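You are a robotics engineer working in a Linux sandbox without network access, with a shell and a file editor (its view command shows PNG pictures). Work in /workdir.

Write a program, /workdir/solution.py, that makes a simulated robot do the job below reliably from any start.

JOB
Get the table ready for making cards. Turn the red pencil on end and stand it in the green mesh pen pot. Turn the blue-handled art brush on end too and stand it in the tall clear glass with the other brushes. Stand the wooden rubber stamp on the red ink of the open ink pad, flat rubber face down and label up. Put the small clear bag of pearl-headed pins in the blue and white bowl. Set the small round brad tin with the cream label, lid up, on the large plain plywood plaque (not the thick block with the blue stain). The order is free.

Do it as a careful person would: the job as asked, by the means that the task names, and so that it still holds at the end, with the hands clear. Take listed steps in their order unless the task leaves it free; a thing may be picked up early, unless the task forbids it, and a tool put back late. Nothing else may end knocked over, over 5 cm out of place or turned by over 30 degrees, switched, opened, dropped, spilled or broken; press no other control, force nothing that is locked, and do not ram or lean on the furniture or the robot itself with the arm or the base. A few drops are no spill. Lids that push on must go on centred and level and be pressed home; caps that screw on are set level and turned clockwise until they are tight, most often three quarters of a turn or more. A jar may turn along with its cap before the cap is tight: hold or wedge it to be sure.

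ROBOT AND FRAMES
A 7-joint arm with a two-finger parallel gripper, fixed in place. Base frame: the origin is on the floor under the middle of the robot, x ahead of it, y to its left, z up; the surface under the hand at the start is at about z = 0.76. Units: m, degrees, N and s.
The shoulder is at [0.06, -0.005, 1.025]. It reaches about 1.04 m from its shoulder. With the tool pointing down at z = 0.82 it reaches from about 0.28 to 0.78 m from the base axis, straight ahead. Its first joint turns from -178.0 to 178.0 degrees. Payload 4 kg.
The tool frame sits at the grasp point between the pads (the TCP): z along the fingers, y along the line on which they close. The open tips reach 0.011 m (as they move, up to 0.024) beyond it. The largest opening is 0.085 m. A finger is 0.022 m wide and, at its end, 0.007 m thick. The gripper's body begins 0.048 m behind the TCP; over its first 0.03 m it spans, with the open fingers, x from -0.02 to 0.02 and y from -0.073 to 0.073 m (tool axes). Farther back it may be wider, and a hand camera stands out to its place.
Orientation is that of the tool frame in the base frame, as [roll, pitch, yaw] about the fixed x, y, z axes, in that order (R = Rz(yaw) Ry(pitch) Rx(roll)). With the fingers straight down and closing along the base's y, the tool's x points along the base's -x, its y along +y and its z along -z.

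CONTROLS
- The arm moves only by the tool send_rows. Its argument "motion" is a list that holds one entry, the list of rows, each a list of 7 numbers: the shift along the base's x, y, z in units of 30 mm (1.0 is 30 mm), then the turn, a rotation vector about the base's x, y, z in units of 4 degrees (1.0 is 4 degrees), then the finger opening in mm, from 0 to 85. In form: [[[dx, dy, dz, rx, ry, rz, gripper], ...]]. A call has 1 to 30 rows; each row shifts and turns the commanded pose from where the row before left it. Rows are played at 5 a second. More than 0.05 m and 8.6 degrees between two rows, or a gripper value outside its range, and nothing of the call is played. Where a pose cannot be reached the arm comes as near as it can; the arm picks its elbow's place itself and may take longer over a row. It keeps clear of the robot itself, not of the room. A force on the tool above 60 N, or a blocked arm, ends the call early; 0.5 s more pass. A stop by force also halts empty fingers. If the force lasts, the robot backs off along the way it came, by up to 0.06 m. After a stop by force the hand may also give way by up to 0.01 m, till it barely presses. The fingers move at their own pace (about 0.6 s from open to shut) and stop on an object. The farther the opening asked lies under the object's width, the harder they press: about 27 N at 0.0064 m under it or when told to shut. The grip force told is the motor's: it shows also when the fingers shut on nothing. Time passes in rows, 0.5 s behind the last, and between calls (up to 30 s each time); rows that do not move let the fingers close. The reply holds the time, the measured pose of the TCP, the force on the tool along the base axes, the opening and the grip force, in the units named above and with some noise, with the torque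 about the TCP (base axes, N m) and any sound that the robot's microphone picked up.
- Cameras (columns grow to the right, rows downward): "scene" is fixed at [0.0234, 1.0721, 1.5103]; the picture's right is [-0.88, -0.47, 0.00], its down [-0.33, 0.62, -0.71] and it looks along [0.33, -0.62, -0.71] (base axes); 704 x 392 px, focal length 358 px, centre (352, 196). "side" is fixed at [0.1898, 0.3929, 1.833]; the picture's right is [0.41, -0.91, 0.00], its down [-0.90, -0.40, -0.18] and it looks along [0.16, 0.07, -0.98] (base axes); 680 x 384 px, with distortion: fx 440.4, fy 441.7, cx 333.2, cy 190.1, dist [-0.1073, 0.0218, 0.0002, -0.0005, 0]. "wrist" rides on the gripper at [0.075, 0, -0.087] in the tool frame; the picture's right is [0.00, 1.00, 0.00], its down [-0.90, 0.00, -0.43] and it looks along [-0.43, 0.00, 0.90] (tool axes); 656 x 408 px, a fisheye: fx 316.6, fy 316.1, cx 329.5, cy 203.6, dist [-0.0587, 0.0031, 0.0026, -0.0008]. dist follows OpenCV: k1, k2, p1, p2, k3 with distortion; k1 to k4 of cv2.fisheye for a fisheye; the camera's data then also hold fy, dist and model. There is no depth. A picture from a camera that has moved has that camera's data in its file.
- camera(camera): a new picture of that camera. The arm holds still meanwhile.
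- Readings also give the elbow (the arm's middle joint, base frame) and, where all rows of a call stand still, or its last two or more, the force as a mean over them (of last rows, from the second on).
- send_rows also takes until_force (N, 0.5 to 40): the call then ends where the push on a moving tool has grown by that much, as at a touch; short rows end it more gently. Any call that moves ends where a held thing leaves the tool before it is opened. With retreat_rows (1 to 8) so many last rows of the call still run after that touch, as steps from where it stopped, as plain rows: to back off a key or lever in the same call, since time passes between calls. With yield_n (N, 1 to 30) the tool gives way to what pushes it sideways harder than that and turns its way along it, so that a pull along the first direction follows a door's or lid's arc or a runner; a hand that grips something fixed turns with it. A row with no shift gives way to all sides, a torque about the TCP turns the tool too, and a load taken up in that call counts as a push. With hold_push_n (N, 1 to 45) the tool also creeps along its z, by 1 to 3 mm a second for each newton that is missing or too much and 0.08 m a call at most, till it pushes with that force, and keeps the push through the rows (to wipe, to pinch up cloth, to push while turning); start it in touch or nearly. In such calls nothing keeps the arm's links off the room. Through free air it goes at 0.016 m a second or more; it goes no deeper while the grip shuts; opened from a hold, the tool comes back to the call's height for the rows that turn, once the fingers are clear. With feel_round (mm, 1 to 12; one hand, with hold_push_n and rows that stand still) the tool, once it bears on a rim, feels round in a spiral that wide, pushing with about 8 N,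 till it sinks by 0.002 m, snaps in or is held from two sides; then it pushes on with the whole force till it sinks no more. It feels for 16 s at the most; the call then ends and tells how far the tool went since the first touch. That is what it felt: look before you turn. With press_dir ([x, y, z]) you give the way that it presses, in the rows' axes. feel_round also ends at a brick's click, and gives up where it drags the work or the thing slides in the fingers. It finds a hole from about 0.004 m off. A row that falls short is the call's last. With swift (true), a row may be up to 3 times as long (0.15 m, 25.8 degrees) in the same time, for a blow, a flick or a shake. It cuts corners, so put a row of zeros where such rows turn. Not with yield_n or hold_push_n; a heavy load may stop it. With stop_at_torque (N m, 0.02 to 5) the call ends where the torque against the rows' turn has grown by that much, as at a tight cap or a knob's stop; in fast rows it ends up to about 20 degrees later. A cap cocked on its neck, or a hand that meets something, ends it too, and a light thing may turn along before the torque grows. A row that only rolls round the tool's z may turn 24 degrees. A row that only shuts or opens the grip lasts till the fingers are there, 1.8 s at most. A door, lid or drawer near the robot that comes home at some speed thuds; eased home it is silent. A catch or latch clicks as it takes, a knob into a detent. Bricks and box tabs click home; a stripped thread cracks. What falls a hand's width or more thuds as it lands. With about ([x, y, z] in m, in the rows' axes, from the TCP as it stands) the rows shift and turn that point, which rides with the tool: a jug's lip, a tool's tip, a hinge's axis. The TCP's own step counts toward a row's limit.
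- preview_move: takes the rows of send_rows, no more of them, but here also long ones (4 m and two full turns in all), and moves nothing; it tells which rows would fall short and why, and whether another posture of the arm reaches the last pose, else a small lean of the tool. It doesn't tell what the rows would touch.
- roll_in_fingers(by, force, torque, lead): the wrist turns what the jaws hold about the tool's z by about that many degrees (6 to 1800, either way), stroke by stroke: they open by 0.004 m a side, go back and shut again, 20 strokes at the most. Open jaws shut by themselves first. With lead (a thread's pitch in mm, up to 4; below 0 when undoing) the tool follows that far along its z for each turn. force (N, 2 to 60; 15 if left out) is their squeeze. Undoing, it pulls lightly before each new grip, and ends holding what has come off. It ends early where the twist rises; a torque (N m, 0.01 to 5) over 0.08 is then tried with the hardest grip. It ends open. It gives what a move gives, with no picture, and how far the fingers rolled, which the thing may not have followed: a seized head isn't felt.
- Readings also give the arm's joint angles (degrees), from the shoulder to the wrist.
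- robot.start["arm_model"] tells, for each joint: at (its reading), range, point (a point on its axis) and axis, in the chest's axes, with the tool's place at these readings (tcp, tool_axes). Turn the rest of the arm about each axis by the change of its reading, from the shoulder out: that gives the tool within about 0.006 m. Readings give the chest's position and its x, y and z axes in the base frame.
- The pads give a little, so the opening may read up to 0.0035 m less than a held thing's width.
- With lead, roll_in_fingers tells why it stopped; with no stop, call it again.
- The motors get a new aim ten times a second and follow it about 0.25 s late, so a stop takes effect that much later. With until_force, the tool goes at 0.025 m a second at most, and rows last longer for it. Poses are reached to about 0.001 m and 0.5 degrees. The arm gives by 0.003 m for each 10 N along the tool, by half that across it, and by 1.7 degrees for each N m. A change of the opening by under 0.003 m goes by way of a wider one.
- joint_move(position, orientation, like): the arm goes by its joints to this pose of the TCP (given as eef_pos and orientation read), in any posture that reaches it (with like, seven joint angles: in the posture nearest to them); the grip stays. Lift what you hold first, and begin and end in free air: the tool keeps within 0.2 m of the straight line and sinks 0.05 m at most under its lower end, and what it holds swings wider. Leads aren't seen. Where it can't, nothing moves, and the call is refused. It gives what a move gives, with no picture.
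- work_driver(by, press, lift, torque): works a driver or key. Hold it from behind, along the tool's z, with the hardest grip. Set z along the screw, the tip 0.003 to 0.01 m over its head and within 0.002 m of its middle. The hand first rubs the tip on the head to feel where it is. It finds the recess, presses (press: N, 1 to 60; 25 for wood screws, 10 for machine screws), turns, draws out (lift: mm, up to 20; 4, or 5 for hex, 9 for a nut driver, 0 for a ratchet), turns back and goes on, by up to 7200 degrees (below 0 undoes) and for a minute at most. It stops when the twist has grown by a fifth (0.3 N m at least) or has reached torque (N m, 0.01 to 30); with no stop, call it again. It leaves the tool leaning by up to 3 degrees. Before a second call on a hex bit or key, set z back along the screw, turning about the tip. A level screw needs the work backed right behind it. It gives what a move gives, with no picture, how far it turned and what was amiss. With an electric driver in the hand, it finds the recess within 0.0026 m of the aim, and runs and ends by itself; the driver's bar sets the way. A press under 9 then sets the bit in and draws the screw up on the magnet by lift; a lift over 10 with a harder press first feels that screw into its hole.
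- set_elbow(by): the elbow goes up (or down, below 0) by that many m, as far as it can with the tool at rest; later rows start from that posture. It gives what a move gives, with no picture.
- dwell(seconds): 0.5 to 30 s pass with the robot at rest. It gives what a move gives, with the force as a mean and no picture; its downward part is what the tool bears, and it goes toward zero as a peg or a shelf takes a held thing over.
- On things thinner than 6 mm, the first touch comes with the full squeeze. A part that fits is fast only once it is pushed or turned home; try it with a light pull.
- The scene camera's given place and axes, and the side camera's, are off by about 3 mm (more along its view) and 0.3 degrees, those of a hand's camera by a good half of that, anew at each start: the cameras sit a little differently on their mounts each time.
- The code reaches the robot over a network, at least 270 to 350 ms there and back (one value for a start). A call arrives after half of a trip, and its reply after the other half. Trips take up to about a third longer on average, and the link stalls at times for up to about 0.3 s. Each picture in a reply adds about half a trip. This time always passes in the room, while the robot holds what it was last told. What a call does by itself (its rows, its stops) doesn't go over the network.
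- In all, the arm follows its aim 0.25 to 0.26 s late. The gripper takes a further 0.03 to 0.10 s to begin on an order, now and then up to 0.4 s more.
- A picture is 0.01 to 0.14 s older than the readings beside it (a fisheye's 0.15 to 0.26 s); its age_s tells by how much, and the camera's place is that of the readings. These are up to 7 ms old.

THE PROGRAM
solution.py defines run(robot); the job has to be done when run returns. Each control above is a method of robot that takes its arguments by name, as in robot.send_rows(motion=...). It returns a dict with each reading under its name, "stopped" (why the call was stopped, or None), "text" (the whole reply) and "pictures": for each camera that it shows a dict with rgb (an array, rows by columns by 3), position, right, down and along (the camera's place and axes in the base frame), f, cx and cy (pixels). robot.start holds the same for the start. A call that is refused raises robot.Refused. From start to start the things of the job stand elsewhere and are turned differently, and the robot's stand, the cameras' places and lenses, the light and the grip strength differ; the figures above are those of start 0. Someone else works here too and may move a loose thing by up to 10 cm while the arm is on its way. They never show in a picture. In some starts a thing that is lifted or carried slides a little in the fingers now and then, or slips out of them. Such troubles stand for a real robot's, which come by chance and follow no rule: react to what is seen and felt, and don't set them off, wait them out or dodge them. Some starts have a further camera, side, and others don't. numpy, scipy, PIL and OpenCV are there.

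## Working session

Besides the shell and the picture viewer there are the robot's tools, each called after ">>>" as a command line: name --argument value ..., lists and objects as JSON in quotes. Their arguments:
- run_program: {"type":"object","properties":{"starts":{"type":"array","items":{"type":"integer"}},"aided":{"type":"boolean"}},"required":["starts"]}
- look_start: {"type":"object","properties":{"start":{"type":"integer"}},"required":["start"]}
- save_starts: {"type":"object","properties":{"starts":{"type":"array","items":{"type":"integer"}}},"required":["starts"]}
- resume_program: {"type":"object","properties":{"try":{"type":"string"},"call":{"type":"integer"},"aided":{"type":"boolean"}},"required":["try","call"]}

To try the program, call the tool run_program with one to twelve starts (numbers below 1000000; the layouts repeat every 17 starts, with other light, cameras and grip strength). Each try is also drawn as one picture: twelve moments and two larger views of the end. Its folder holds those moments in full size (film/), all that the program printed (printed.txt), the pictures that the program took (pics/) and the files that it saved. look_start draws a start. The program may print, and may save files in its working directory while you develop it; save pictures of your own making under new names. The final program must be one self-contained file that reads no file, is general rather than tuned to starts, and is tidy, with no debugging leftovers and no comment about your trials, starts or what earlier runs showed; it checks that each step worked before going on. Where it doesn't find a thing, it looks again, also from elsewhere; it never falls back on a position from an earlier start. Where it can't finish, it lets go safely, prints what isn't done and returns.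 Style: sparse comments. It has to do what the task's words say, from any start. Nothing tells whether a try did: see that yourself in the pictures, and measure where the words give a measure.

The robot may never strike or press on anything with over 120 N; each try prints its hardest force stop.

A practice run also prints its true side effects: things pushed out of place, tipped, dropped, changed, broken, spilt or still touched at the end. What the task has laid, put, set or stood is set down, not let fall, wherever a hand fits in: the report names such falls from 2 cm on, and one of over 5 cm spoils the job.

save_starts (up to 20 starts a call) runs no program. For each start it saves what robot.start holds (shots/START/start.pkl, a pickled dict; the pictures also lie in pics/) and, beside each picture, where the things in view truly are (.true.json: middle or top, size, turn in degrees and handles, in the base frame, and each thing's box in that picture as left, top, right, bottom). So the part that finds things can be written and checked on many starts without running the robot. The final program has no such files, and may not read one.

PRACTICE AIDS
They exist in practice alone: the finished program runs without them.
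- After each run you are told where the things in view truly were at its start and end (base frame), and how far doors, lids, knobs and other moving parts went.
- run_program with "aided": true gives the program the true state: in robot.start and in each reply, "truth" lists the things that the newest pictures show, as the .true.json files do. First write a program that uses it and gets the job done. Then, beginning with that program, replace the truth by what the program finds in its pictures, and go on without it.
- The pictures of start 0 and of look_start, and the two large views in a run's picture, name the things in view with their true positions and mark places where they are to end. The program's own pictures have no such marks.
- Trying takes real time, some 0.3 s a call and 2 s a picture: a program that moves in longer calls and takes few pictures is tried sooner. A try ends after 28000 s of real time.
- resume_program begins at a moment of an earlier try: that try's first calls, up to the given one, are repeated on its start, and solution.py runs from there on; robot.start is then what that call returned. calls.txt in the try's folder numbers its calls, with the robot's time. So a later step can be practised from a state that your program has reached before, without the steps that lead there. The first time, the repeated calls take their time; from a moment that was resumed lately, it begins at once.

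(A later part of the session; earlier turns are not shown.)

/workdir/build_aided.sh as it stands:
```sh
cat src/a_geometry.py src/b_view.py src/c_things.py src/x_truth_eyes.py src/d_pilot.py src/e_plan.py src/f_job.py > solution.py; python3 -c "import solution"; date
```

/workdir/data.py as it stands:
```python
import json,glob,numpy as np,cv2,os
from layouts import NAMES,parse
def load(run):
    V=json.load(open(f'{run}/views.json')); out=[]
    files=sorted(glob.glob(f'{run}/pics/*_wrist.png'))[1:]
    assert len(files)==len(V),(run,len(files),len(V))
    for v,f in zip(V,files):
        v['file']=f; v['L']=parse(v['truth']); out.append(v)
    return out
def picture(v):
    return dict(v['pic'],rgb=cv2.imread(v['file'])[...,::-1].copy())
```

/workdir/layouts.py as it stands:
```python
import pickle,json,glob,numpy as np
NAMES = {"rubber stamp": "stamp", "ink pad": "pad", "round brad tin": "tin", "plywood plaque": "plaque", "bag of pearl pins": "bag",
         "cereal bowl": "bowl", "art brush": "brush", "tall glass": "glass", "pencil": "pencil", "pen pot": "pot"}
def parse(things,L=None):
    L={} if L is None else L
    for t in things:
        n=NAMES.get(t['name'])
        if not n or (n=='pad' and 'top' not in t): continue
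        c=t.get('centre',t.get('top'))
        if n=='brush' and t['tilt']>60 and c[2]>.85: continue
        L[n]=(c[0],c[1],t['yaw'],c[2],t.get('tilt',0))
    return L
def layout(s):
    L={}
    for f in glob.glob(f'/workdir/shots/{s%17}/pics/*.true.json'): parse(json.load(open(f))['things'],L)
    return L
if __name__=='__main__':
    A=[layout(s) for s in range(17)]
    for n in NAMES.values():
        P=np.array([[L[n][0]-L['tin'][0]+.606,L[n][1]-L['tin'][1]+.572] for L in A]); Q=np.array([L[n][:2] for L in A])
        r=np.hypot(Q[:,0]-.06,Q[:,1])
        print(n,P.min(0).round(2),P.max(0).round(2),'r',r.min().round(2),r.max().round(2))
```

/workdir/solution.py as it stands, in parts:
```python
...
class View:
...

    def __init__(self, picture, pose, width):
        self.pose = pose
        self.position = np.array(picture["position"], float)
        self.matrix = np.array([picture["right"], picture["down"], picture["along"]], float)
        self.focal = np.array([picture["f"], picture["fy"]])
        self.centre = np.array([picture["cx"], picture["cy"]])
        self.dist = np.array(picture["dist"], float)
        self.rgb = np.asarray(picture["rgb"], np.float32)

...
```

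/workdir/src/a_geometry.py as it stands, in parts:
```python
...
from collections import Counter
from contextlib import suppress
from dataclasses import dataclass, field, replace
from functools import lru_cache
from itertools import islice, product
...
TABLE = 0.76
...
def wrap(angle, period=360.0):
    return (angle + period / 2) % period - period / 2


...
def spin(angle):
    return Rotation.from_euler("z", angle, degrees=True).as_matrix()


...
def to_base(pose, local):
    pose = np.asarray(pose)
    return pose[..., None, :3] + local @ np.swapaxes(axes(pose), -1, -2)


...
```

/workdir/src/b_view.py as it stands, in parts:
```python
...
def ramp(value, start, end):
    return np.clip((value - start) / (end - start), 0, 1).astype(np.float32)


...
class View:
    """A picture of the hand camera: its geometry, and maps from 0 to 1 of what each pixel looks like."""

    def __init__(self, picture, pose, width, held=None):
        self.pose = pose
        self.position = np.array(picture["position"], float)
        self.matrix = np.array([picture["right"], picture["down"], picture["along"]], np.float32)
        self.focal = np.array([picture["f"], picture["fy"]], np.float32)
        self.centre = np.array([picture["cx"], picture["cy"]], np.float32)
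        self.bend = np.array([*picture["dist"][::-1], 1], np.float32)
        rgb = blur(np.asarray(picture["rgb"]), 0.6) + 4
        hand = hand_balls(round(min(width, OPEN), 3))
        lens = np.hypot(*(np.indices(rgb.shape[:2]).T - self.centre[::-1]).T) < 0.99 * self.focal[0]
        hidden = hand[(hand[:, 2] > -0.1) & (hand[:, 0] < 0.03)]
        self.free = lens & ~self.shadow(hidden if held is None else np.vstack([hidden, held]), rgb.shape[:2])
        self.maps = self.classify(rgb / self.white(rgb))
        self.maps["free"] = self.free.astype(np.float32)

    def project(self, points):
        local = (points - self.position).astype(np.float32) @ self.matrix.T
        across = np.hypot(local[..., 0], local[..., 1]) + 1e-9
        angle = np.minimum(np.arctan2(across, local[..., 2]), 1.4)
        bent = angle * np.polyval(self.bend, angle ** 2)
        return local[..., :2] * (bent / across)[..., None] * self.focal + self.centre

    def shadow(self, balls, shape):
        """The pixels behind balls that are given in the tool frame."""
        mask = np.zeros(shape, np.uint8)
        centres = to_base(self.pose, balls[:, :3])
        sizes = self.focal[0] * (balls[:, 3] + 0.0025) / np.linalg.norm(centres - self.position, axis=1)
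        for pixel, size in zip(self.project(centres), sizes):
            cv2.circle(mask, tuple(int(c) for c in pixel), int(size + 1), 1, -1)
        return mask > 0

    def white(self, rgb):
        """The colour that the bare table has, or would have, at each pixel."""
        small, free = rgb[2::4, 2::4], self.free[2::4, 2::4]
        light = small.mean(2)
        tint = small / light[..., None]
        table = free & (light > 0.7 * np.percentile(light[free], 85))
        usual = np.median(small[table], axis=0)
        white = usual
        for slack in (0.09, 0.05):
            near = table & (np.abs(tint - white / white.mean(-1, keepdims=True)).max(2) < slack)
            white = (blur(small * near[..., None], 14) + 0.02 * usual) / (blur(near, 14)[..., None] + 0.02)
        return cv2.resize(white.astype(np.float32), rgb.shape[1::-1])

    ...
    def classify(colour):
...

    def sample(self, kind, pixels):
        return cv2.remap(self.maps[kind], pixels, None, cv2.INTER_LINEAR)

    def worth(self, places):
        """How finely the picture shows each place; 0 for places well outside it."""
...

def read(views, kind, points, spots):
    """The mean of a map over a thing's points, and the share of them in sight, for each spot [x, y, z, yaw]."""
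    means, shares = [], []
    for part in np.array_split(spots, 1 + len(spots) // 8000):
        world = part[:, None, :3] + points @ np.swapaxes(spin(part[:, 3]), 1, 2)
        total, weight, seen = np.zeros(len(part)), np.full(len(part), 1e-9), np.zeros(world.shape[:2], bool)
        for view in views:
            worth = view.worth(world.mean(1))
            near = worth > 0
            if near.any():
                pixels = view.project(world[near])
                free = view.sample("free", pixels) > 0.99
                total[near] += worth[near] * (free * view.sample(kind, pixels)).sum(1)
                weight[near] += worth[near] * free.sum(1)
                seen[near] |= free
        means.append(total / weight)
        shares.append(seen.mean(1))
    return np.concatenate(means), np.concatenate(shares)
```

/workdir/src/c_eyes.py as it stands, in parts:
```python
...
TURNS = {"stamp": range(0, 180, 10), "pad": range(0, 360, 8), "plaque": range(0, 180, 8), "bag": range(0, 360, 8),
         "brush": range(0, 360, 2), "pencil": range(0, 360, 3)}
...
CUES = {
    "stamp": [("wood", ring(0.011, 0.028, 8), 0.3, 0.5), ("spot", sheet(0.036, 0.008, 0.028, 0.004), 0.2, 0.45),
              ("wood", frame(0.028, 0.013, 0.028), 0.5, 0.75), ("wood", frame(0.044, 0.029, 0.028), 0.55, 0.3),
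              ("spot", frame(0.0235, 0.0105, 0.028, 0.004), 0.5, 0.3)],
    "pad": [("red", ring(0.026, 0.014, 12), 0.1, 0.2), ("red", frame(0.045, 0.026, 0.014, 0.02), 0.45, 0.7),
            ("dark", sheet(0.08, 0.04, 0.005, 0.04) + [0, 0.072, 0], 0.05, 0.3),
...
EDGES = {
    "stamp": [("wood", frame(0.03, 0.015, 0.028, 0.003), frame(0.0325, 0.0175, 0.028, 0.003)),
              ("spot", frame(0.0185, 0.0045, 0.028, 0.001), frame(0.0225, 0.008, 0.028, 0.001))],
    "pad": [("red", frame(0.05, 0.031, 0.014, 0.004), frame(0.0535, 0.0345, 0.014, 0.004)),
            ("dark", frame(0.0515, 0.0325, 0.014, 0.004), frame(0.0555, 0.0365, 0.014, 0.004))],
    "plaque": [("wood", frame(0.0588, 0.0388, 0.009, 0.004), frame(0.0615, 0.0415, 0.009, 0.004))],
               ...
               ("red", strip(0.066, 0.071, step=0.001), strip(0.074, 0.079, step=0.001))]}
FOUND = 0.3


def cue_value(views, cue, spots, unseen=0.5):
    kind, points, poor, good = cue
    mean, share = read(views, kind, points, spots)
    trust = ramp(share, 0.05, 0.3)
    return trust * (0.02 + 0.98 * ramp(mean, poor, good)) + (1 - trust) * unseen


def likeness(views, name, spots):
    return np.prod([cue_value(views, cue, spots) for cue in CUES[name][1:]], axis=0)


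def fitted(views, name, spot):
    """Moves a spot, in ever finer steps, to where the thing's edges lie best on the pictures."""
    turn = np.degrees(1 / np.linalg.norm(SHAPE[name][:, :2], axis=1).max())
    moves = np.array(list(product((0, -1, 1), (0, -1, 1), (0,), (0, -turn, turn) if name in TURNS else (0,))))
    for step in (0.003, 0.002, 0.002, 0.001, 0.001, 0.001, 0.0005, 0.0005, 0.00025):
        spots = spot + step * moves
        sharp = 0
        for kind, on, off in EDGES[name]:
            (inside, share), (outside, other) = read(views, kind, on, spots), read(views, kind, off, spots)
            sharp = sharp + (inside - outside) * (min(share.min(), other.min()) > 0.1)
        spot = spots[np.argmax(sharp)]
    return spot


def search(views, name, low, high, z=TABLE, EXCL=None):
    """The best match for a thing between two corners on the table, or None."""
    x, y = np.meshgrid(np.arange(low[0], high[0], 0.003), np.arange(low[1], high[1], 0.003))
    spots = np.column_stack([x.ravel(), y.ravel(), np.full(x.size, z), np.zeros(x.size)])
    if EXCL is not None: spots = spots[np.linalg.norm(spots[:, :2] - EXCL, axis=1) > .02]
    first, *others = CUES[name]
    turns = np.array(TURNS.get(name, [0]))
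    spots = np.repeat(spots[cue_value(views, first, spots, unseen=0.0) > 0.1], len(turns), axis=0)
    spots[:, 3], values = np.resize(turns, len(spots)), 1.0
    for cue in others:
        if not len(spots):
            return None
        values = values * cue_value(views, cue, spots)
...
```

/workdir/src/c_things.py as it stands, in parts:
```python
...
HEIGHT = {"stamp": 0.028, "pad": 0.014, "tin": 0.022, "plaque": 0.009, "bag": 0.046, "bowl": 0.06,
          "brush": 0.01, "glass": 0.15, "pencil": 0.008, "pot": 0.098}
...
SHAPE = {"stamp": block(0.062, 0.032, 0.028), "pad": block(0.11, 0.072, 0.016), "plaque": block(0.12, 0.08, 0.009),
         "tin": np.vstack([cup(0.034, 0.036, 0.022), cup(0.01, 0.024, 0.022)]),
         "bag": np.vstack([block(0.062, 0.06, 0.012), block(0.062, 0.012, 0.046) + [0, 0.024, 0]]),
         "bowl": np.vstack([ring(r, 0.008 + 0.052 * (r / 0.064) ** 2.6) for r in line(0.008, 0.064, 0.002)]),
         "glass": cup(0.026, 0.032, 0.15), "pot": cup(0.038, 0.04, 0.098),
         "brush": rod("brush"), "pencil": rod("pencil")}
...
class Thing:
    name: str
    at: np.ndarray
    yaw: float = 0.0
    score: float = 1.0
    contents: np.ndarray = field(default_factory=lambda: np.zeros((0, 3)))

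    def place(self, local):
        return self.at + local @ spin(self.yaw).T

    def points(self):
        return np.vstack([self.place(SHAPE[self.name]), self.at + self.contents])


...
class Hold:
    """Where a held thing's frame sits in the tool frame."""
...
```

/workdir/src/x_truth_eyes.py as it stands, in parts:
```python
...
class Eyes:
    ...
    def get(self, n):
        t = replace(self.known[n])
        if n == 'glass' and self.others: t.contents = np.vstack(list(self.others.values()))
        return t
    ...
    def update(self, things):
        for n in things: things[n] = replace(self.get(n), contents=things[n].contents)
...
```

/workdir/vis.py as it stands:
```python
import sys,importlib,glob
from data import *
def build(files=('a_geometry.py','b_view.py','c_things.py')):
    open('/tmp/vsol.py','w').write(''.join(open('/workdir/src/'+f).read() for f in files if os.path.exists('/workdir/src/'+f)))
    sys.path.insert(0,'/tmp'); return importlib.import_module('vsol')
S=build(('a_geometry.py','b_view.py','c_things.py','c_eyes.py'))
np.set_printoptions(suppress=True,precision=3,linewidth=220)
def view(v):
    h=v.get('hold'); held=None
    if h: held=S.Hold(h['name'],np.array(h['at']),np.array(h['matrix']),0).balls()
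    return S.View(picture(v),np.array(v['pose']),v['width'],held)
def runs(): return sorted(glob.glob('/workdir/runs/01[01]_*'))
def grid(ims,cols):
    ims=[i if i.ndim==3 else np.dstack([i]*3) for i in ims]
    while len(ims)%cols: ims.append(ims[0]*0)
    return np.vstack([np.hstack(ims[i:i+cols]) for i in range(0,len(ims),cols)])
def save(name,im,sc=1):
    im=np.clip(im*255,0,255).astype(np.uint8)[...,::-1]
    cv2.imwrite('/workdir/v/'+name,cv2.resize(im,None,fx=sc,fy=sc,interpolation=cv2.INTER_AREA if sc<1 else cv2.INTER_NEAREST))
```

View /workdir/v/a.png

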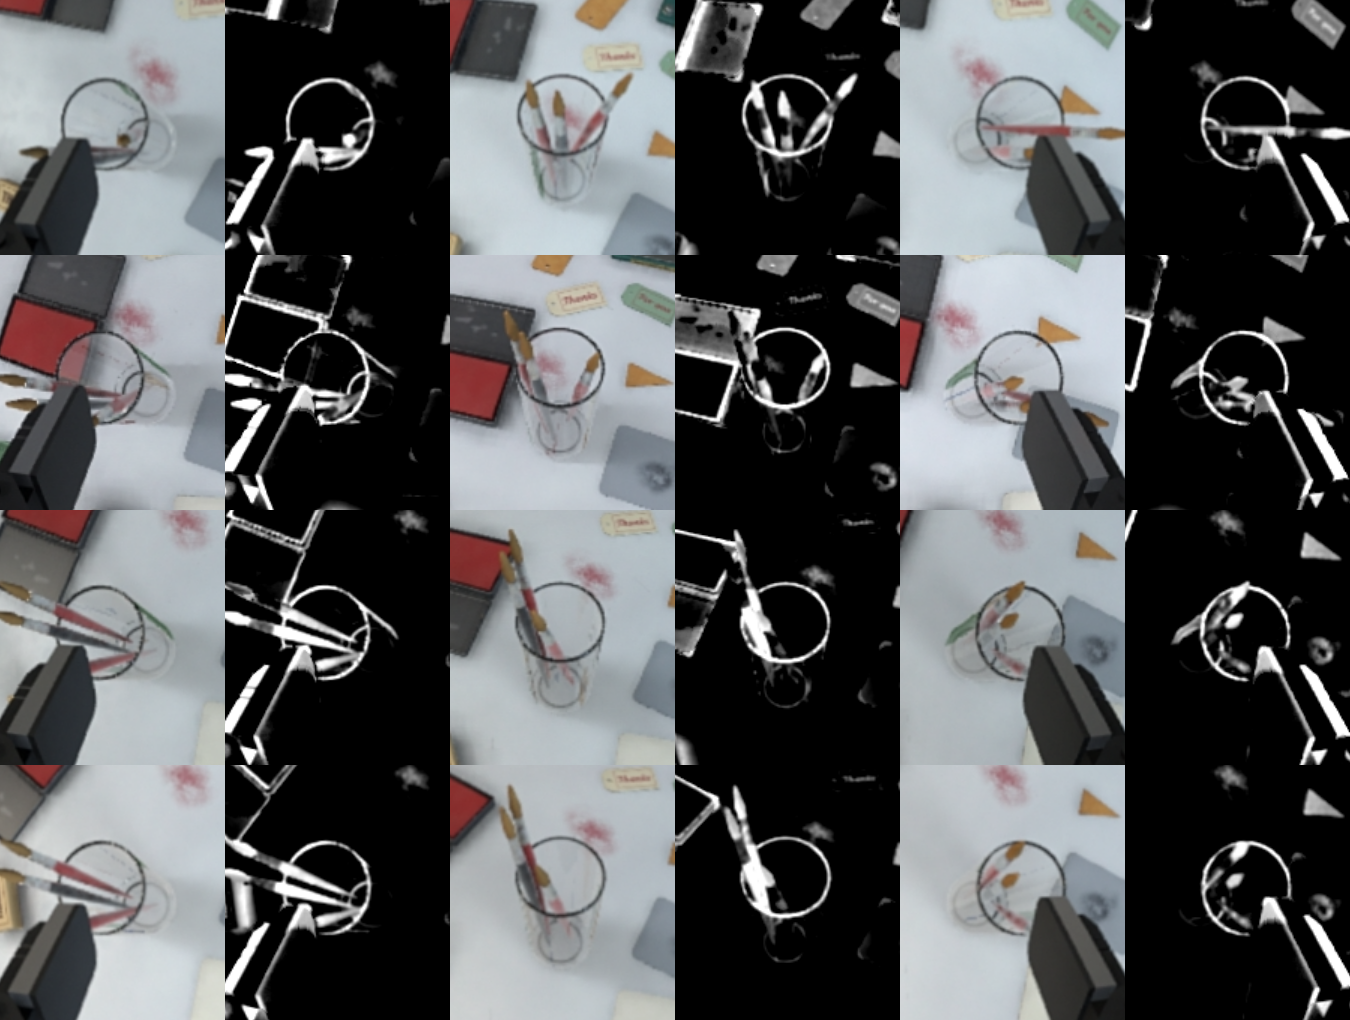

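```bash
cd /workdir && export OMP_NUM_THREADS=1 OPENBLAS_NUM_THREADS=1 && cp -r src src_bak1 && python3 - <<'EOF'
import re
p='src/b_view.py'; s=open(p).read()
s=s.replace('def __init__(self, picture, pose, width, held=None):','def __init__(self, picture, pose, width):')
s=s.replace('''        lens = np.hypot(*(np.indices(rgb.shape[:2]).T - self.centre[::-1]).T) < 0.99 * self.focal[0]
        hidden = hand[(hand[:, 2] > -0.1) & (hand[:, 0] < 0.03)]
        self.free = lens & ~self.shadow(hidden if held is None else np.vstack([hidden, held]), rgb.shape[:2])
        self.maps = self.classify(rgb / self.white(rgb))
        self.maps["free"] = self.free.astype(np.float32)
''','''        hand = hand[(hand[:, 2] > -0.1) & (hand[:, 0] < 0.03)]
        self.lens = np.hypot(*(np.indices(rgb.shape[:2]).T - self.centre[::-1]).T) < 0.99 * self.focal[0]
        self.free = self.lens * self.unshaded(to_base(pose, hand[:, :3]), hand[:, 3])
        self.maps = self.classify(rgb / self.white(rgb))
''')
a=s.index('    def shadow('); b=s.index('    def white(')
s=s[:a]+'''    def unshaded(self, centres, radii):
        """0 for the pixels behind the balls, 1 for all others."""
        mask = np.ones(self.lens.shape, np.float32)
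        sizes = self.focal[0] * (radii + 0.0025) / np.linalg.norm(centres - self.position, axis=1)
        for pixel, size in zip(self.project(centres), sizes):
            cv2.circle(mask, tuple(int(c) for c in pixel), int(size + 1), 0, -1)
        return mask

    def behind(self, points):
        """The same view, with the pixels left out that a thing with these points hides."""
        view = copy(self)
        view.free = self.free * self.unshaded(points, 0.004)
        return view

    def with_fingers(self):
        view = copy(self)
        view.free = self.lens.astype(np.float32)
        return view

'''+s[b:]
s=s.replace("small, free = rgb[2::4, 2::4], self.free[2::4, 2::4]","small, free = rgb[2::4, 2::4], self.free[2::4, 2::4] > 0")
s=s.replace('''    def sample(self, kind, pixels):
        return cv2.remap(self.maps[kind], pixels, None, cv2.INTER_LINEAR)

''','')
a=s.index('def read(')
s=s[:a]+'''def read(views, kind, points, frames):
    """The mean of a map over a thing's points, and the share of them in sight, for each frame (origin, axes)."""
    means, shares = [], []
    for origins, matrices in zip(*(np.array_split(part, 1 + len(part) // 8000) for part in frames)):
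        world = origins[:, None] + points @ np.swapaxes(matrices, 1, 2)
        total, weight, seen = np.zeros(len(world)), np.full(len(world), 1e-9), np.zeros(world.shape[:2], bool)
        for view in views:
            worth = view.worth(world.mean(1))
            near = worth > 0
            if near.any():
                pixels = view.project(world[near])
                free = cv2.remap(view.free, pixels, None, cv2.INTER_LINEAR) > 0.99
                total[near] += worth[near] * (free * cv2.remap(view.maps[kind], pixels, None, cv2.INTER_LINEAR)).sum(1)
                weight[near] += worth[near] * free.sum(1)
                seen[near] |= free
        means.append(total / weight)
        shares.append(seen.mean(1))
    return np.concatenate(means), np.concatenate(shares)
'''
open(p,'w').write(s)
p='src/a_geometry.py'; s=open(p).read()
s=s.replace('from contextlib import suppress\n','from contextlib import suppress\nfrom copy import copy\n')
open(p,'w').write(s)

p='src/c_eyes.py'; s=open(p).read()
a=s.index('FOUND = 0.3')
s=s[:a]+'''FOUND = 0.3
SEAT = {"pad": (0.05, 0.033), "plaque": (0.058, 0.038), "bowl": (0.04, 0.04)}


def frames_of(spots):
    """The frames of things that lie level at the spots [x, y, z, yaw]."""
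    return spots[:, :3], spin(spots[:, 3])


def grid(low, high, step):
    x, y = np.meshgrid(np.arange(low[0], high[0], step), np.arange(low[1], high[1], step))
    return np.column_stack([x.ravel(), y.ravel(), np.full(x.size, TABLE), np.zeros(x.size)])


def cue_value(views, cue, frames, unseen=0.5):
    kind, points, poor, good = cue
    mean, share = read(views, kind, points, frames)
    trust = ramp(share, 0.05, 0.3)
    return trust * (0.02 + 0.98 * ramp(mean, poor, good)) + (1 - trust) * unseen


def sharpness(views, edges, frames):
    total = 0.0
    for kind, on, off in edges:
        (inside, share), (outside, other) = read(views, kind, on, frames), read(views, kind, off, frames)
        total = total + (inside - outside) * (min(share.min(), other.min()) > 0.1)
    return total


def fitted(views, name, spot):
    """The thing at the spot nearby where its edges lie best on the pictures, approached in ever finer steps."""
    turn = np.degrees(1 / np.linalg.norm(SHAPE[name][:, :2], axis=1).max())
    moves = np.array(list(product((0, -1, 1), (0, -1, 1), (0,), (0, -turn, turn) if name in TURNS else (0,))))
    for step in (0.003, 0.002, 0.002, 0.001, 0.001, 0.001, 0.0005, 0.0005, 0.00025):
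        spots = spot + step * moves
        sharp = sharpness(views, EDGES[name], frames_of(spots))
        spot = spots[np.argmax(sharp)]
    frames = frames_of(spot[None])
    score = np.prod([cue_value(views, cue, frames) for cue in CUES[name][1:]])
    seen = read(views, *EDGES[name][0][:2], frames)[1][0]
    return Thing(name, spot[:3], spot[3], score, seen, sharp.max())


def search(views, name, spots, hint=None):
    """The best match for a thing that lies about one of the spots, or None."""
    first, *others = CUES[name]
    turns = np.array(TURNS.get(name, [0]))
    spots = np.repeat(spots[cue_value(views, first, frames_of(spots), unseen=0.0) > 0.1], len(turns), axis=0)
    spots[:, 3], values = np.resize(turns, len(spots)), np.ones(len(spots))
    for cue in others:
        if len(spots):
            values = values * cue_value(views, cue, frames_of(spots))
            spots, values = spots[values > 0.025], values[values > 0.025]
    if len(spots):
        values = values * read(views, *EDGES[name][0][:2], frames_of(spots))[1]
    matches = [] if hint is None else [fitted(views, name, hint.spot())]
    while len(spots) and len(matches) < 6:
        start = spots[np.argmax(values)]
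        matches.append(fitted(views, name, start))
        apart = (np.linalg.norm(spots[:, :2] - start[:2], axis=1) > 0.012) | (np.abs(wrap(spots[:, 3] - start[3])) > 30)
        spots, values = spots[apart], values[apart]
    best = max(matches, key=lambda match: match.score * match.seen * match.sharp, default=None)
    return best if best and best.score > FOUND else None
'''
open(p,'w').write(s)
p='src/c_things.py'; s=open(p).read()
s=s.replace('''    score: float = 1.0
''','''    score: float = 1.0
    seen: float = 1.0
    sharp: float = 1.0
''')
s=s.replace('''    def place(self, local):
        return self.at + local @ spin(self.yaw).T
''','''    def spot(self):
        return np.r_[self.at, self.yaw]

    def place(self, local):
        return self.at + local @ spin(self.yaw).T

    def local(self, points):
        return (points - self.at) @ spin(self.yaw)
''')
open(p,'w').write(s)
p='vis.py'; s=open(p).read()
a=s.index('def view(v)'); b=s.index('def runs()')
s=s[:a]+'''def hold_of(v):
    h=v.get('hold'); return h and S.Hold(h['name'],np.array(h['at']),np.array(h['matrix']),0)
def view(v,mask=True):
    w=S.View(picture(v),np.array(v['pose']),v['width']); h=hold_of(v)
    return w.behind(S.to_base(w.pose,h.place(S.SHAPE[h.name]))) if h and mask else w
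'''+s[b:]
open(p,'w').write(s)
EOF
cat > t6.py <<'EOF'
# local search in every single view, for every resting thing
from vis import *
from multiprocessing import Pool
import pickle,time
def resting(n,t): return abs(t[3]-.76-(S.HEIGHT[n]/2 if n!='pad' else .014))<.0045
def one(r):
    V=load(r); L={}; out=[]
    for v in V[:6]: L.update(v['L'])
    for i,v in enumerate(V):
        L.update(v['L']); w=view(v)
        for n in S.CUES:
            t=L[n]
            if (v['hold'] and v['hold']['name']==n) or not resting(n,t): continue
            c=np.array(t[:2]); d=np.linalg.norm(w.position-[*c,.76+S.HEIGHT[n]])
            if d>.6: continue
            t0=time.time()
            f=S.search([w],n,S.grid(c-.13,c+.13,.003))
            tr=S.fitted([w],n,np.r_[c,.76,t[2]])
            out.append(dict(run=r[-8:],i=i,n=n,tag=v['tag'],d=d,true=(tr.score,tr.seen,tr.sharp,np.linalg.norm(tr.at[:2]-c)),found=f and (f.score,f.seen,f.sharp,np.linalg.norm(f.at[:2]-c),f.yaw-t[2]),cpu=time.time()-t0))
    return out
if __name__=='__main__':
    A=[x for o in Pool(2).map(one,runs()[1:],1) for x in o]; pickle.dump(A,open('/tmp/t6.pkl','wb'))
EOF
time python3 t6.py
```

```text
real	2m35.571s
user	5m0.703s
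sys	0m1.559s
```

```bash
cd /workdir && cat > t6b.py <<'EOF'
import pickle,numpy as np
A=pickle.load(open('/tmp/t6.pkl','rb'))
for n in ['stamp','pad','plaque','tin','bag','bowl','pot','glass','brush','pencil']:
    B=[a for a in A if a['n']==n]
    good=[a for a in B if a['found'] and a['found'][3]<.012]
    bad=[a for a in B if a['found'] and a['found'][3]>=.012]
    print(n,len(B),'good',len(good),'sharp pct',np.percentile([a['found'][2] for a in good if a['found'][1]>.7],[2,10,50,90]).round(2),'cpu',round(np.mean([a['cpu'] for a in B]),2),round(max(a['cpu'] for a in B),1))
    for a in sorted(bad,key=lambda a:-a['found'][0]*a['found'][1])[:7]:
        print('    BAD',a['run'],a['i'],a['tag'],'d%.2f'%a['d'],np.round(a['found'][:4],3),'true',np.round(a['true'],2))
EOF
python3 t6b.py
```

```text
stamp 223 good 140 sharp pct [0.62 0.78 1.15 1.65] cpu 0.09 0.2
    BAD start115 7 refresh/inspect d0.46 [1.    0.828 0.324 0.023] true [0.02 0.36 0.65 0.01]
    BAD start115 14 refresh/inspect d0.31 [1.    0.656 0.947 0.013] true [1.   0.48 1.2  0.  ]
    BAD start109 12 refresh/inspect d0.26 [1.    0.406 1.009 0.016] true [0.92 0.44 0.98 0.  ]
    BAD start114 1 survey/run d0.49 [0.443 0.328 0.892 0.016] true [0.25 0.22 0.55 0.  ]
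    BAD _start38 3 survey/run d0.50 [0.415 0.297 0.728 0.017] true [0.42 0.28 0.74 0.01]
    BAD start114 13 refresh/inspect d0.40 [0.415 0.297 0.442 0.022] true [0.12 0.   0.   0.  ]
    BAD start115 1 survey/run d0.50 [0.388 0.281 0.643 0.025] true [0.33 0.28 0.6  0.01]
pad 316 good 222 sharp pct [0.61 0.75 1.07 1.38] cpu 0.25 0.5
    BAD start115 8 refresh/inspect d0.45 [0.973 1.    0.748 0.014] true [1.   0.87 0.94 0.  ]
    BAD start102 8 refresh/inspect d0.45 [1.    0.964 0.561 0.017] true [1.   0.89 0.8  0.01]
    BAD start112 11 refresh/inspect d0.31 [0.904 0.631 0.875 0.026] true [0.57 0.67 1.2  0.  ]
    BAD start102 13 refresh/inspect d0.50 [0.751 0.714 0.901 0.026] true [1.   0.62 0.88 0.01]
    BAD _start56 22 take/do d0.32 [0.751 0.667 1.176 0.015] true [0.9  0.56 1.14 0.  ]
    BAD start108 14 refresh/inspect d0.44 [0.841 0.357 0.957 0.024] true [0.5  0.49 1.07 0.  ]
    BAD _start20 18 take/do d0.21 [0.567 0.524 1.084 0.028] true [0.57 0.55 1.25 0.  ]
plaque 280 good 152 sharp pct [0.32 0.41 0.59 0.78] cpu 0.15 0.6
    BAD start113 12 refresh/inspect d0.35 [1.    0.82  0.438 0.028] true [1.   0.62 0.59 0.  ]
    BAD start102 12 refresh/inspect d0.48 [1.    0.8   0.556 0.013] true [0.72 0.75 0.38 0.01]
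    BAD _start56 16 refresh/deliver d0.21 [1.    0.49  0.681 0.03 ] true [1.   0.36 0.93 0.  ]
    BAD start108 5 survey/run d0.58 [1.    0.37  0.571 0.027] true [1.   0.36 0.58 0.  ]
    BAD start117 11 refresh/inspect d0.31 [0.801 0.3   0.615 0.032] true [0.56 0.23 0.91 0.  ]
    BAD start117 10 refresh/inspect d0.42 [0.525 0.37  0.526 0.173] true [0.12 0.   0.   0.  ]
    BAD start102 9 refresh/inspect d0.49 [0.415 0.37  0.214 0.037] true [0.02 0.5  0.18 0.01]
tin 208 good 151 sharp pct [0.41 0.58 0.73 0.98] cpu 0.05 0.1
    BAD start118 10 refresh/inspect d0.33 [0.537 1.    0.121 0.103] true [0.02 0.   0.   0.  ]
    BAD _start20 15 deliver/do d0.31 [0.483 1.    0.096 0.068] true [0.19 0.33 1.18 0.  ]
    BAD start115 0 survey/run d0.54 [0.457 0.562 0.195 0.087] true [0.02 0.   0.   0.  ]
    BAD start114 0 survey/run d0.57 [0.334 0.531 0.111 0.05 ] true [0.02 0.   0.   0.  ]
bag 235 good 132 sharp pct [1.6  1.93 2.37 2.66] cpu 0.12 0.3
    BAD _start38 11 deliver/do d0.30 [0.513 1.    1.205 0.119] true [0.12 0.67 2.65 0.  ]
bowl 202 good 96 sharp pct [0.16 0.29 0.4  0.66] cpu 0.03 0.1
    BAD _start38 48 stand/deliver d0.51 [1.    0.896 0.108 0.013] true [1.   0.85 0.16 0.01]
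    BAD _start38 43 refresh/inspect d0.45 [0.598 1.    0.078 0.143] true [0.22 0.26 0.38 0.01]
    BAD _start38 50 stand/deliver d0.46 [1.    0.562 0.139 0.014] true [1.   0.56 0.14 0.01]
    BAD start116 9 refresh/inspect d0.44 [1.    0.406 0.117 0.141] true [0.35 0.26 0.48 0.  ]
    BAD _start38 22 take/do d0.32 [1.    0.396 0.131 0.14 ] true [0.88 0.3  0.46 0.01]
    BAD start116 14 refresh/inspect d0.44 [0.811 0.438 0.09  0.14 ] true [0.02 0.29 0.47 0.01]
    BAD start111 12 refresh/inspect d0.46 [0.348 0.865 0.054 0.146] true [0.12 0.   0.   0.  ]
pot 379 good 211 sharp pct [0.62 0.68 0.88 1.25] cpu 0.05 0.1
    BAD start108 0 survey/run d0.44 [0.853 0.719 0.127 0.028] true [0.33 0.48 0.38 0.  ]
    BAD start112 9 refresh/inspect d0.21 [1.    0.562 0.164 0.024] true [0.04 0.38 0.61 0.  ]
    BAD start114 9 refresh/inspect d0.20 [1.    0.562 0.207 0.024] true [0.43 0.44 0.77 0.  ]
    BAD _start20 7 run/<module> d0.12 [0.791 0.688 0.293 0.033] true [1.   0.44 0.49 0.01]
    BAD start102 0 survey/run d0.42 [0.778 0.625 0.173 0.034] true [0.35 0.52 0.57 0.  ]
    BAD start110 10 refresh/inspect d0.21 [1.    0.484 0.129 0.027] true [ 0.17  0.22 -0.    0.01]
    BAD _start38 45 take/do d0.15 [1.    0.453 0.462 0.026] true [0.16 0.22 0.23 0.01]
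glass 357 good 143 sharp pct [0.2  0.32 0.6  0.77] cpu 0.03 0.1
    BAD _start38 55 survey/run d0.35 [0.932 1.    0.145 0.158] true [0.23 0.2  0.29 0.  ]
    BAD _start20 67 survey/run d0.56 [0.595 1.    0.1   0.184] true [0.06 0.   0.   0.  ]
    BAD _start20 62 stand/deliver d0.28 [0.59  1.    0.118 0.158] true [0.6  0.67 0.14 0.  ]
    BAD _start38 52 survey/run d0.59 [0.509 1.    0.077 0.054] true [0.02 1.   0.11 0.01]
    BAD _start38 3 survey/run d0.35 [0.349 1.    0.175 0.156] true [0.33 0.24 0.64 0.  ]
    BAD start110 11 refresh/inspect d0.20 [0.41  0.833 0.192 0.078] true [0.1 0.  0.  0. ]
    BAD start115 3 survey/run d0.44 [0.463 0.698 0.193 0.057] true [0.12 0.   0.   0.  ]
brush 310 good 129 sharp pct [0.99 1.7  2.47 2.72] cpu 0.15 0.8
    BAD _start20 64 deliver/do d0.56 [1.    0.883 0.349 0.013] true [0.32 0.92 0.34 0.01]
    BAD _start56 34 refresh/inspect d0.25 [0.5   1.    0.823 0.021] true [0.25 0.97 0.76 0.  ]
    BAD _start56 11 deliver/do d0.38 [0.45  1.    0.849 0.019] true [0.22 1.   0.43 0.  ]
    BAD start116 7 refresh/inspect d0.30 [0.444 1.    0.674 0.025] true [0.25 0.98 0.7  0.  ]
    BAD _start20 62 stand/deliver d0.53 [0.546 0.758 0.864 0.015] true [0.02 0.61 1.81 0.01]
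    BAD start114 12 refresh/inspect d0.27 [0.45  0.875 1.552 0.021] true [0.32 0.92 1.52 0.  ]
    BAD start109 3 survey/run d0.60 [0.332 1.    0.433 0.021] true [0.28 1.   0.83 0.  ]
pencil 291 good 75 sharp pct [1.62 1.9  2.65 2.83] cpu 0.09 0.3
    BAD _start20 57 refresh/take d0.23 [0.421 1.    1.438 0.013] true [0.2  1.   2.41 0.  ]
    BAD start109 1 survey/run d0.47 [0.379 1.    0.481 0.039] true [0.08 1.   2.1  0.  ]
```

```bash
cd /workdir && export OMP_NUM_THREADS=1 OPENBLAS_NUM_THREADS=1 && cat > t7.py <<'EOF'
import pickle,numpy as np
from data import *
A=pickle.load(open('/tmp/t6.pkl','rb'))
order=['bowl','plaque','bag','tin','pad','stamp','pot','pencil','brush','glass','glass','glass']
PLACE = {"stamp": "pad", "tin": "plaque", "bag": "bowl", "brush": "glass", "pencil": "pot"}
D={(a['run'],a['i'],a['n']):a for a in A}
for r in sorted(glob.glob('runs/01[01]_*'))[1:]:
    V=load(r); o=[]
    for i,v in enumerate(V):
        if v['tag'].startswith('survey'): continue
        if '011' in r: n=order[i-6]
        elif v['hold']:
            if v['tag']=='take/do': continue
            n=PLACE[v['hold']['name']]
        elif 'glass' in v['tag']: n='glass'
        else:
            nx=[u['hold']['name'] for u in V[i:] if u['hold']]
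            if not nx or v['tag'] in('deliver/do','run/<module>'): continue
            n=nx[0]
        a=D.get((r[-8:],i,n))
        if not a: continue
        f=a['found']
        if '010' in r or not f or f[3]>.006 or f[0]<.7 or f[1]<.8: o.append(f"{i}:{n}:{v['tag'][:9]} "+('%.2f/%.2f/%.2f/%.0f'%(*f[:3],f[3]*1000) if f else 'NONE t%.2f/%.2f/%.2f'%a['true'][:3]))
    print(r,' | '.join(o))
EOF
python3 t7.py
```

```text
runs/010_start20 5:stamp:refresh/i 1.00/0.83/1.71/2 | 6:stamp:refresh/t 1.00/1.00/1.74/2 | 9:stamp:refresh/i 1.00/1.00/1.67/1 | 10:stamp:refresh/t 1.00/1.00/1.68/1 | 11:stamp:take/do 1.00/1.00/1.64/1 | 13:pad:refresh/d 0.90/0.33/1.65/2 | 14:pad:set_down/ 0.90/0.48/1.37/4 | 16:tin:refresh/i 1.00/1.00/1.09/1 | 17:tin:refresh/t 1.00/1.00/0.98/2 | 18:tin:take/do 1.00/1.00/0.85/2 | 20:plaque:refresh/d 1.00/0.37/0.91/1 | 21:plaque:set_down/ 1.00/0.46/0.92/1 | 23:bag:refresh/i 1.00/1.00/2.69/1 | 24:bag:refresh/t 1.00/1.00/2.58/3 | 25:bag:take/do 1.00/1.00/2.38/3 | 27:bowl:refresh/d 0.98/0.40/0.93/1 | 28:bowl:set_down/ 1.00/0.47/0.81/1 | 30:glass:study_gla 1.00/0.74/0.75/1 | 31:glass:study_gla 1.00/1.00/0.74/1 | 32:glass:study_gla 0.67/0.72/0.84/1 | 33:brush:refresh/i 1.00/1.00/2.71/3 | 34:brush:refresh/t 1.00/1.00/2.73/2 | 35:brush:take/shif 1.00/1.00/2.63/2 | 36:glass:take/shif NONE t0.06/0.00/0.00 | 37:glass:set_down/ NONE t0.06/0.00/0.00 | 38:brush:refresh/i 0.73/0.57/2.84/4 | 39:brush:refresh/t 1.00/1.00/2.44/2 | 40:brush:take/do 1.00/1.00/2.71/2 | 42:glass:run/<modu NONE t0.06/0.00/0.00 | 44:glass:study_gla 1.00/0.74/0.76/1 | 45:glass:study_gla 1.00/1.00/0.75/1 | 46:glass:study_gla 0.62/0.74/0.84/2 | 50:glass:study_gla 1.00/0.75/0.75/1 | 51:glass:study_gla 1.00/1.00/0.74/1 | 52:glass:study_gla 0.63/0.75/0.82/1 | 56:pencil:refresh/i 1.00/1.00/2.59/2 | 57:pencil:refresh/t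 0.42/1.00/1.44/13 | 58:pencil:take/do 0.64/1.00/2.19/2 | 60:pot:refresh/d 1.00/0.92/0.99/5 | 61:pot:stand/del 0.50/0.58/1.44/5 | 62:pot:stand/del 1.00/0.94/0.95/5 | 63:pot:stand/del 1.00/0.92/0.96/4
runs/010_start38 5:stamp:refresh/i 1.00/1.00/1.49/2 | 6:stamp:refresh/t 1.00/1.00/1.54/2 | 7:stamp:take/do 0.54/1.00/1.11/3 | 9:pad:refresh/d 1.00/0.38/1.62/3 | 10:pad:set_down/ 0.90/0.48/0.82/3 | 12:tin:refresh/i 1.00/1.00/0.77/2 | 13:tin:refresh/t 1.00/1.00/0.78/1 | 14:tin:take/do 0.53/1.00/0.34/2 | 16:plaque:refresh/d 1.00/0.37/0.49/4 | 17:plaque:set_down/ 1.00/0.44/0.62/1 | 19:bag:refresh/i 1.00/1.00/2.69/4 | 20:bag:refresh/t 1.00/1.00/2.38/1 | 21:bag:take/do 1.00/1.00/2.17/1 | 23:bowl:refresh/d 1.00/0.42/0.97/2 | 24:bowl:set_down/ 1.00/0.46/0.85/1 | 26:glass:study_gla 1.00/0.75/0.63/2 | 27:glass:study_gla 1.00/1.00/0.59/2 | 28:glass:study_gla 1.00/0.75/0.58/3 | 29:brush:refresh/i 1.00/1.00/2.75/2 | 30:brush:refresh/t 1.00/1.00/2.76/2 | 31:brush:take/shif 1.00/1.00/2.61/2 | 32:glass:take/shif NONE t0.07/0.00/0.00 | 33:glass:set_down/ NONE t0.06/0.00/0.00 | 34:brush:refresh/i 1.00/1.00/2.74/2 | 35:brush:refresh/t 1.00/1.00/2.64/6 | 36:brush:take/do 1.00/1.00/2.35/5 | 38:glass:refresh/d 1.00/0.86/0.57/2 | 39:glass:stand/del 1.00/0.90/0.65/3 | 40:glass:stand/del 1.00/0.91/0.67/3 | 41:glass:stand/del 0.94/0.83/0.32/2 | 43:pencil:refresh/i 1.00/1.00/2.84/3 | 44:pencil:refresh/t 1.00/1.00/2.81/4 | 45:pencil:take/do 1.00/1.00/2.79/3 | 47:pot:refresh/d 1.00/0.91/0.92/4 | 48:pot:stand/del 0.50/0.61/1.35/3 | 49:pot:stand/del 1.00/0.94/0.88/4 | 50:pot:stand/del 1.00/0.92/0.71/4
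runs/010_start56 5:stamp:refresh/i 1.00/1.00/1.76/2 | 6:stamp:refresh/t 1.00/1.00/1.74/2 | 7:stamp:take/do 1.00/1.00/1.68/2 | 9:pad:refresh/d 1.00/0.36/1.72/2 | 10:pad:set_down/ 0.90/0.39/1.52/3 | 12:tin:refresh/i 1.00/1.00/0.97/2 | 13:tin:refresh/t 1.00/1.00/1.14/2 | 14:tin:take/do 1.00/1.00/0.89/2 | 16:plaque:refresh/d 1.00/0.49/0.68/30 | 17:plaque:set_down/ 1.00/0.40/0.94/1 | 19:bag:refresh/i 1.00/1.00/2.65/3 | 20:bag:refresh/t 1.00/1.00/2.37/2 | 21:bag:take/do 1.00/1.00/2.18/4 | 23:bowl:refresh/d 0.81/0.38/0.67/2 | 24:bowl:set_down/ 1.00/0.49/0.72/2 | 26:glass:study_gla 0.86/0.71/0.75/3 | 27:glass:study_gla 1.00/1.00/0.78/3 | 28:glass:study_gla 1.00/0.75/0.82/2 | 29:brush:refresh/i 1.00/1.00/2.67/3 | 30:brush:refresh/t 1.00/1.00/2.77/2 | 31:brush:take/shif 1.00/0.94/2.65/3 | 32:glass:take/shif NONE t0.06/0.00/0.00 | 33:glass:set_down/ NONE t0.06/0.00/0.00 | 34:brush:refresh/i 0.50/1.00/0.82/21 | 35:brush:refresh/t 1.00/1.00/2.71/3 | 36:brush:take/do 1.00/1.00/2.74/2 | 38:glass:refresh/d 1.00/0.86/0.65/4 | 39:glass:stand/del 1.00/0.83/0.76/3 | 40:glass:stand/del 1.00/0.91/0.84/3 | 41:glass:stand/del 1.00/0.81/0.46/1 | 43:pencil:refresh/i 1.00/1.00/2.65/3 | 44:pencil:refresh/t 1.00/1.00/2.44/1 | 45:pencil:take/do 0.92/1.00/2.37/1 | 47:pot:refresh/d 1.00/0.91/1.23/5 | 48:pot:stand/del 0.50/0.59/1.79/4 | 49:pot:stand/del 1.00/0.94/1.15/4 | 50:pot:stand/del 1.00/0.91/1.05/2
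runs/011_start102 15:glass:study_gla 0.52/0.76/0.61/2 | 17:glass:study_gla 1.00/0.76/0.64/2
runs/011_start108 15:glass:study_gla 0.93/0.72/0.71/2 | 17:glass:study_gla 1.00/0.72/0.70/2
runs/011_start109 15:glass:study_gla 1.00/0.75/0.64/2 | 17:glass:study_gla 1.00/0.76/0.55/4
runs/011_start110 15:glass:study_gla 1.00/0.75/0.75/2 | 17:glass:study_gla 0.80/0.77/0.79/4
runs/011_start111 15:glass:study_gla 0.93/0.75/0.70/1 | 17:glass:study_gla 1.00/0.74/0.77/1
runs/011_start112 10:pad:refresh/i 1.00/1.00/0.84/9 | 15:glass:study_gla 0.91/0.74/0.76/2 | 17:glass:study_gla 1.00/0.74/0.77/3
runs/011_start113 15:glass:study_gla 1.00/0.75/0.75/2 | 17:glass:study_gla 0.75/0.75/0.78/3
runs/011_start114 15:glass:study_gla 0.53/0.75/0.75/1 | 17:glass:study_gla 1.00/0.74/0.77/1
runs/011_start115 10:pad:refresh/i 1.00/1.00/0.83/12 | 15:glass:study_gla 1.00/0.75/0.71/1 | 17:glass:study_gla 0.66/0.74/0.71/1
runs/011_start116 15:glass:study_gla 1.00/0.76/0.72/1 | 17:glass:study_gla 0.85/0.75/0.76/2
runs/011_start117 13:pencil:refresh/i 0.39/1.00/2.19/2 | 15:glass:study_gla 1.00/0.77/0.84/1 | 17:glass:study_gla 0.69/0.77/0.87/1
runs/011_start118 15:glass:study_gla 0.51/0.75/0.59/1 | 17:glass:study_gla 1.00/0.75/0.59/3
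```

```bash
cd /workdir && export OMP_NUM_THREADS=1 OPENBLAS_NUM_THREADS=1 && cat > t8.py <<'EOF'
from vis import *
ims=[]
for r,i,n in [('010_start56',34,'blue'),('010_start20',57,'red'),('011_start115',10,'red'),('010_start38',14,'label'),('010_start56',16,'wood')]:
    v=load('runs/'+r)[i]; w=view(v)
    ims+= [picture(v)['rgb'].astype(np.float32)/255, np.dstack([w.maps[n],w.maps[n],np.maximum(w.maps[n],.4*(1-w.free))])]
save('a.png',grid(ims,4),.55)
EOF
python3 t8.py
```

```text
(no output)
```

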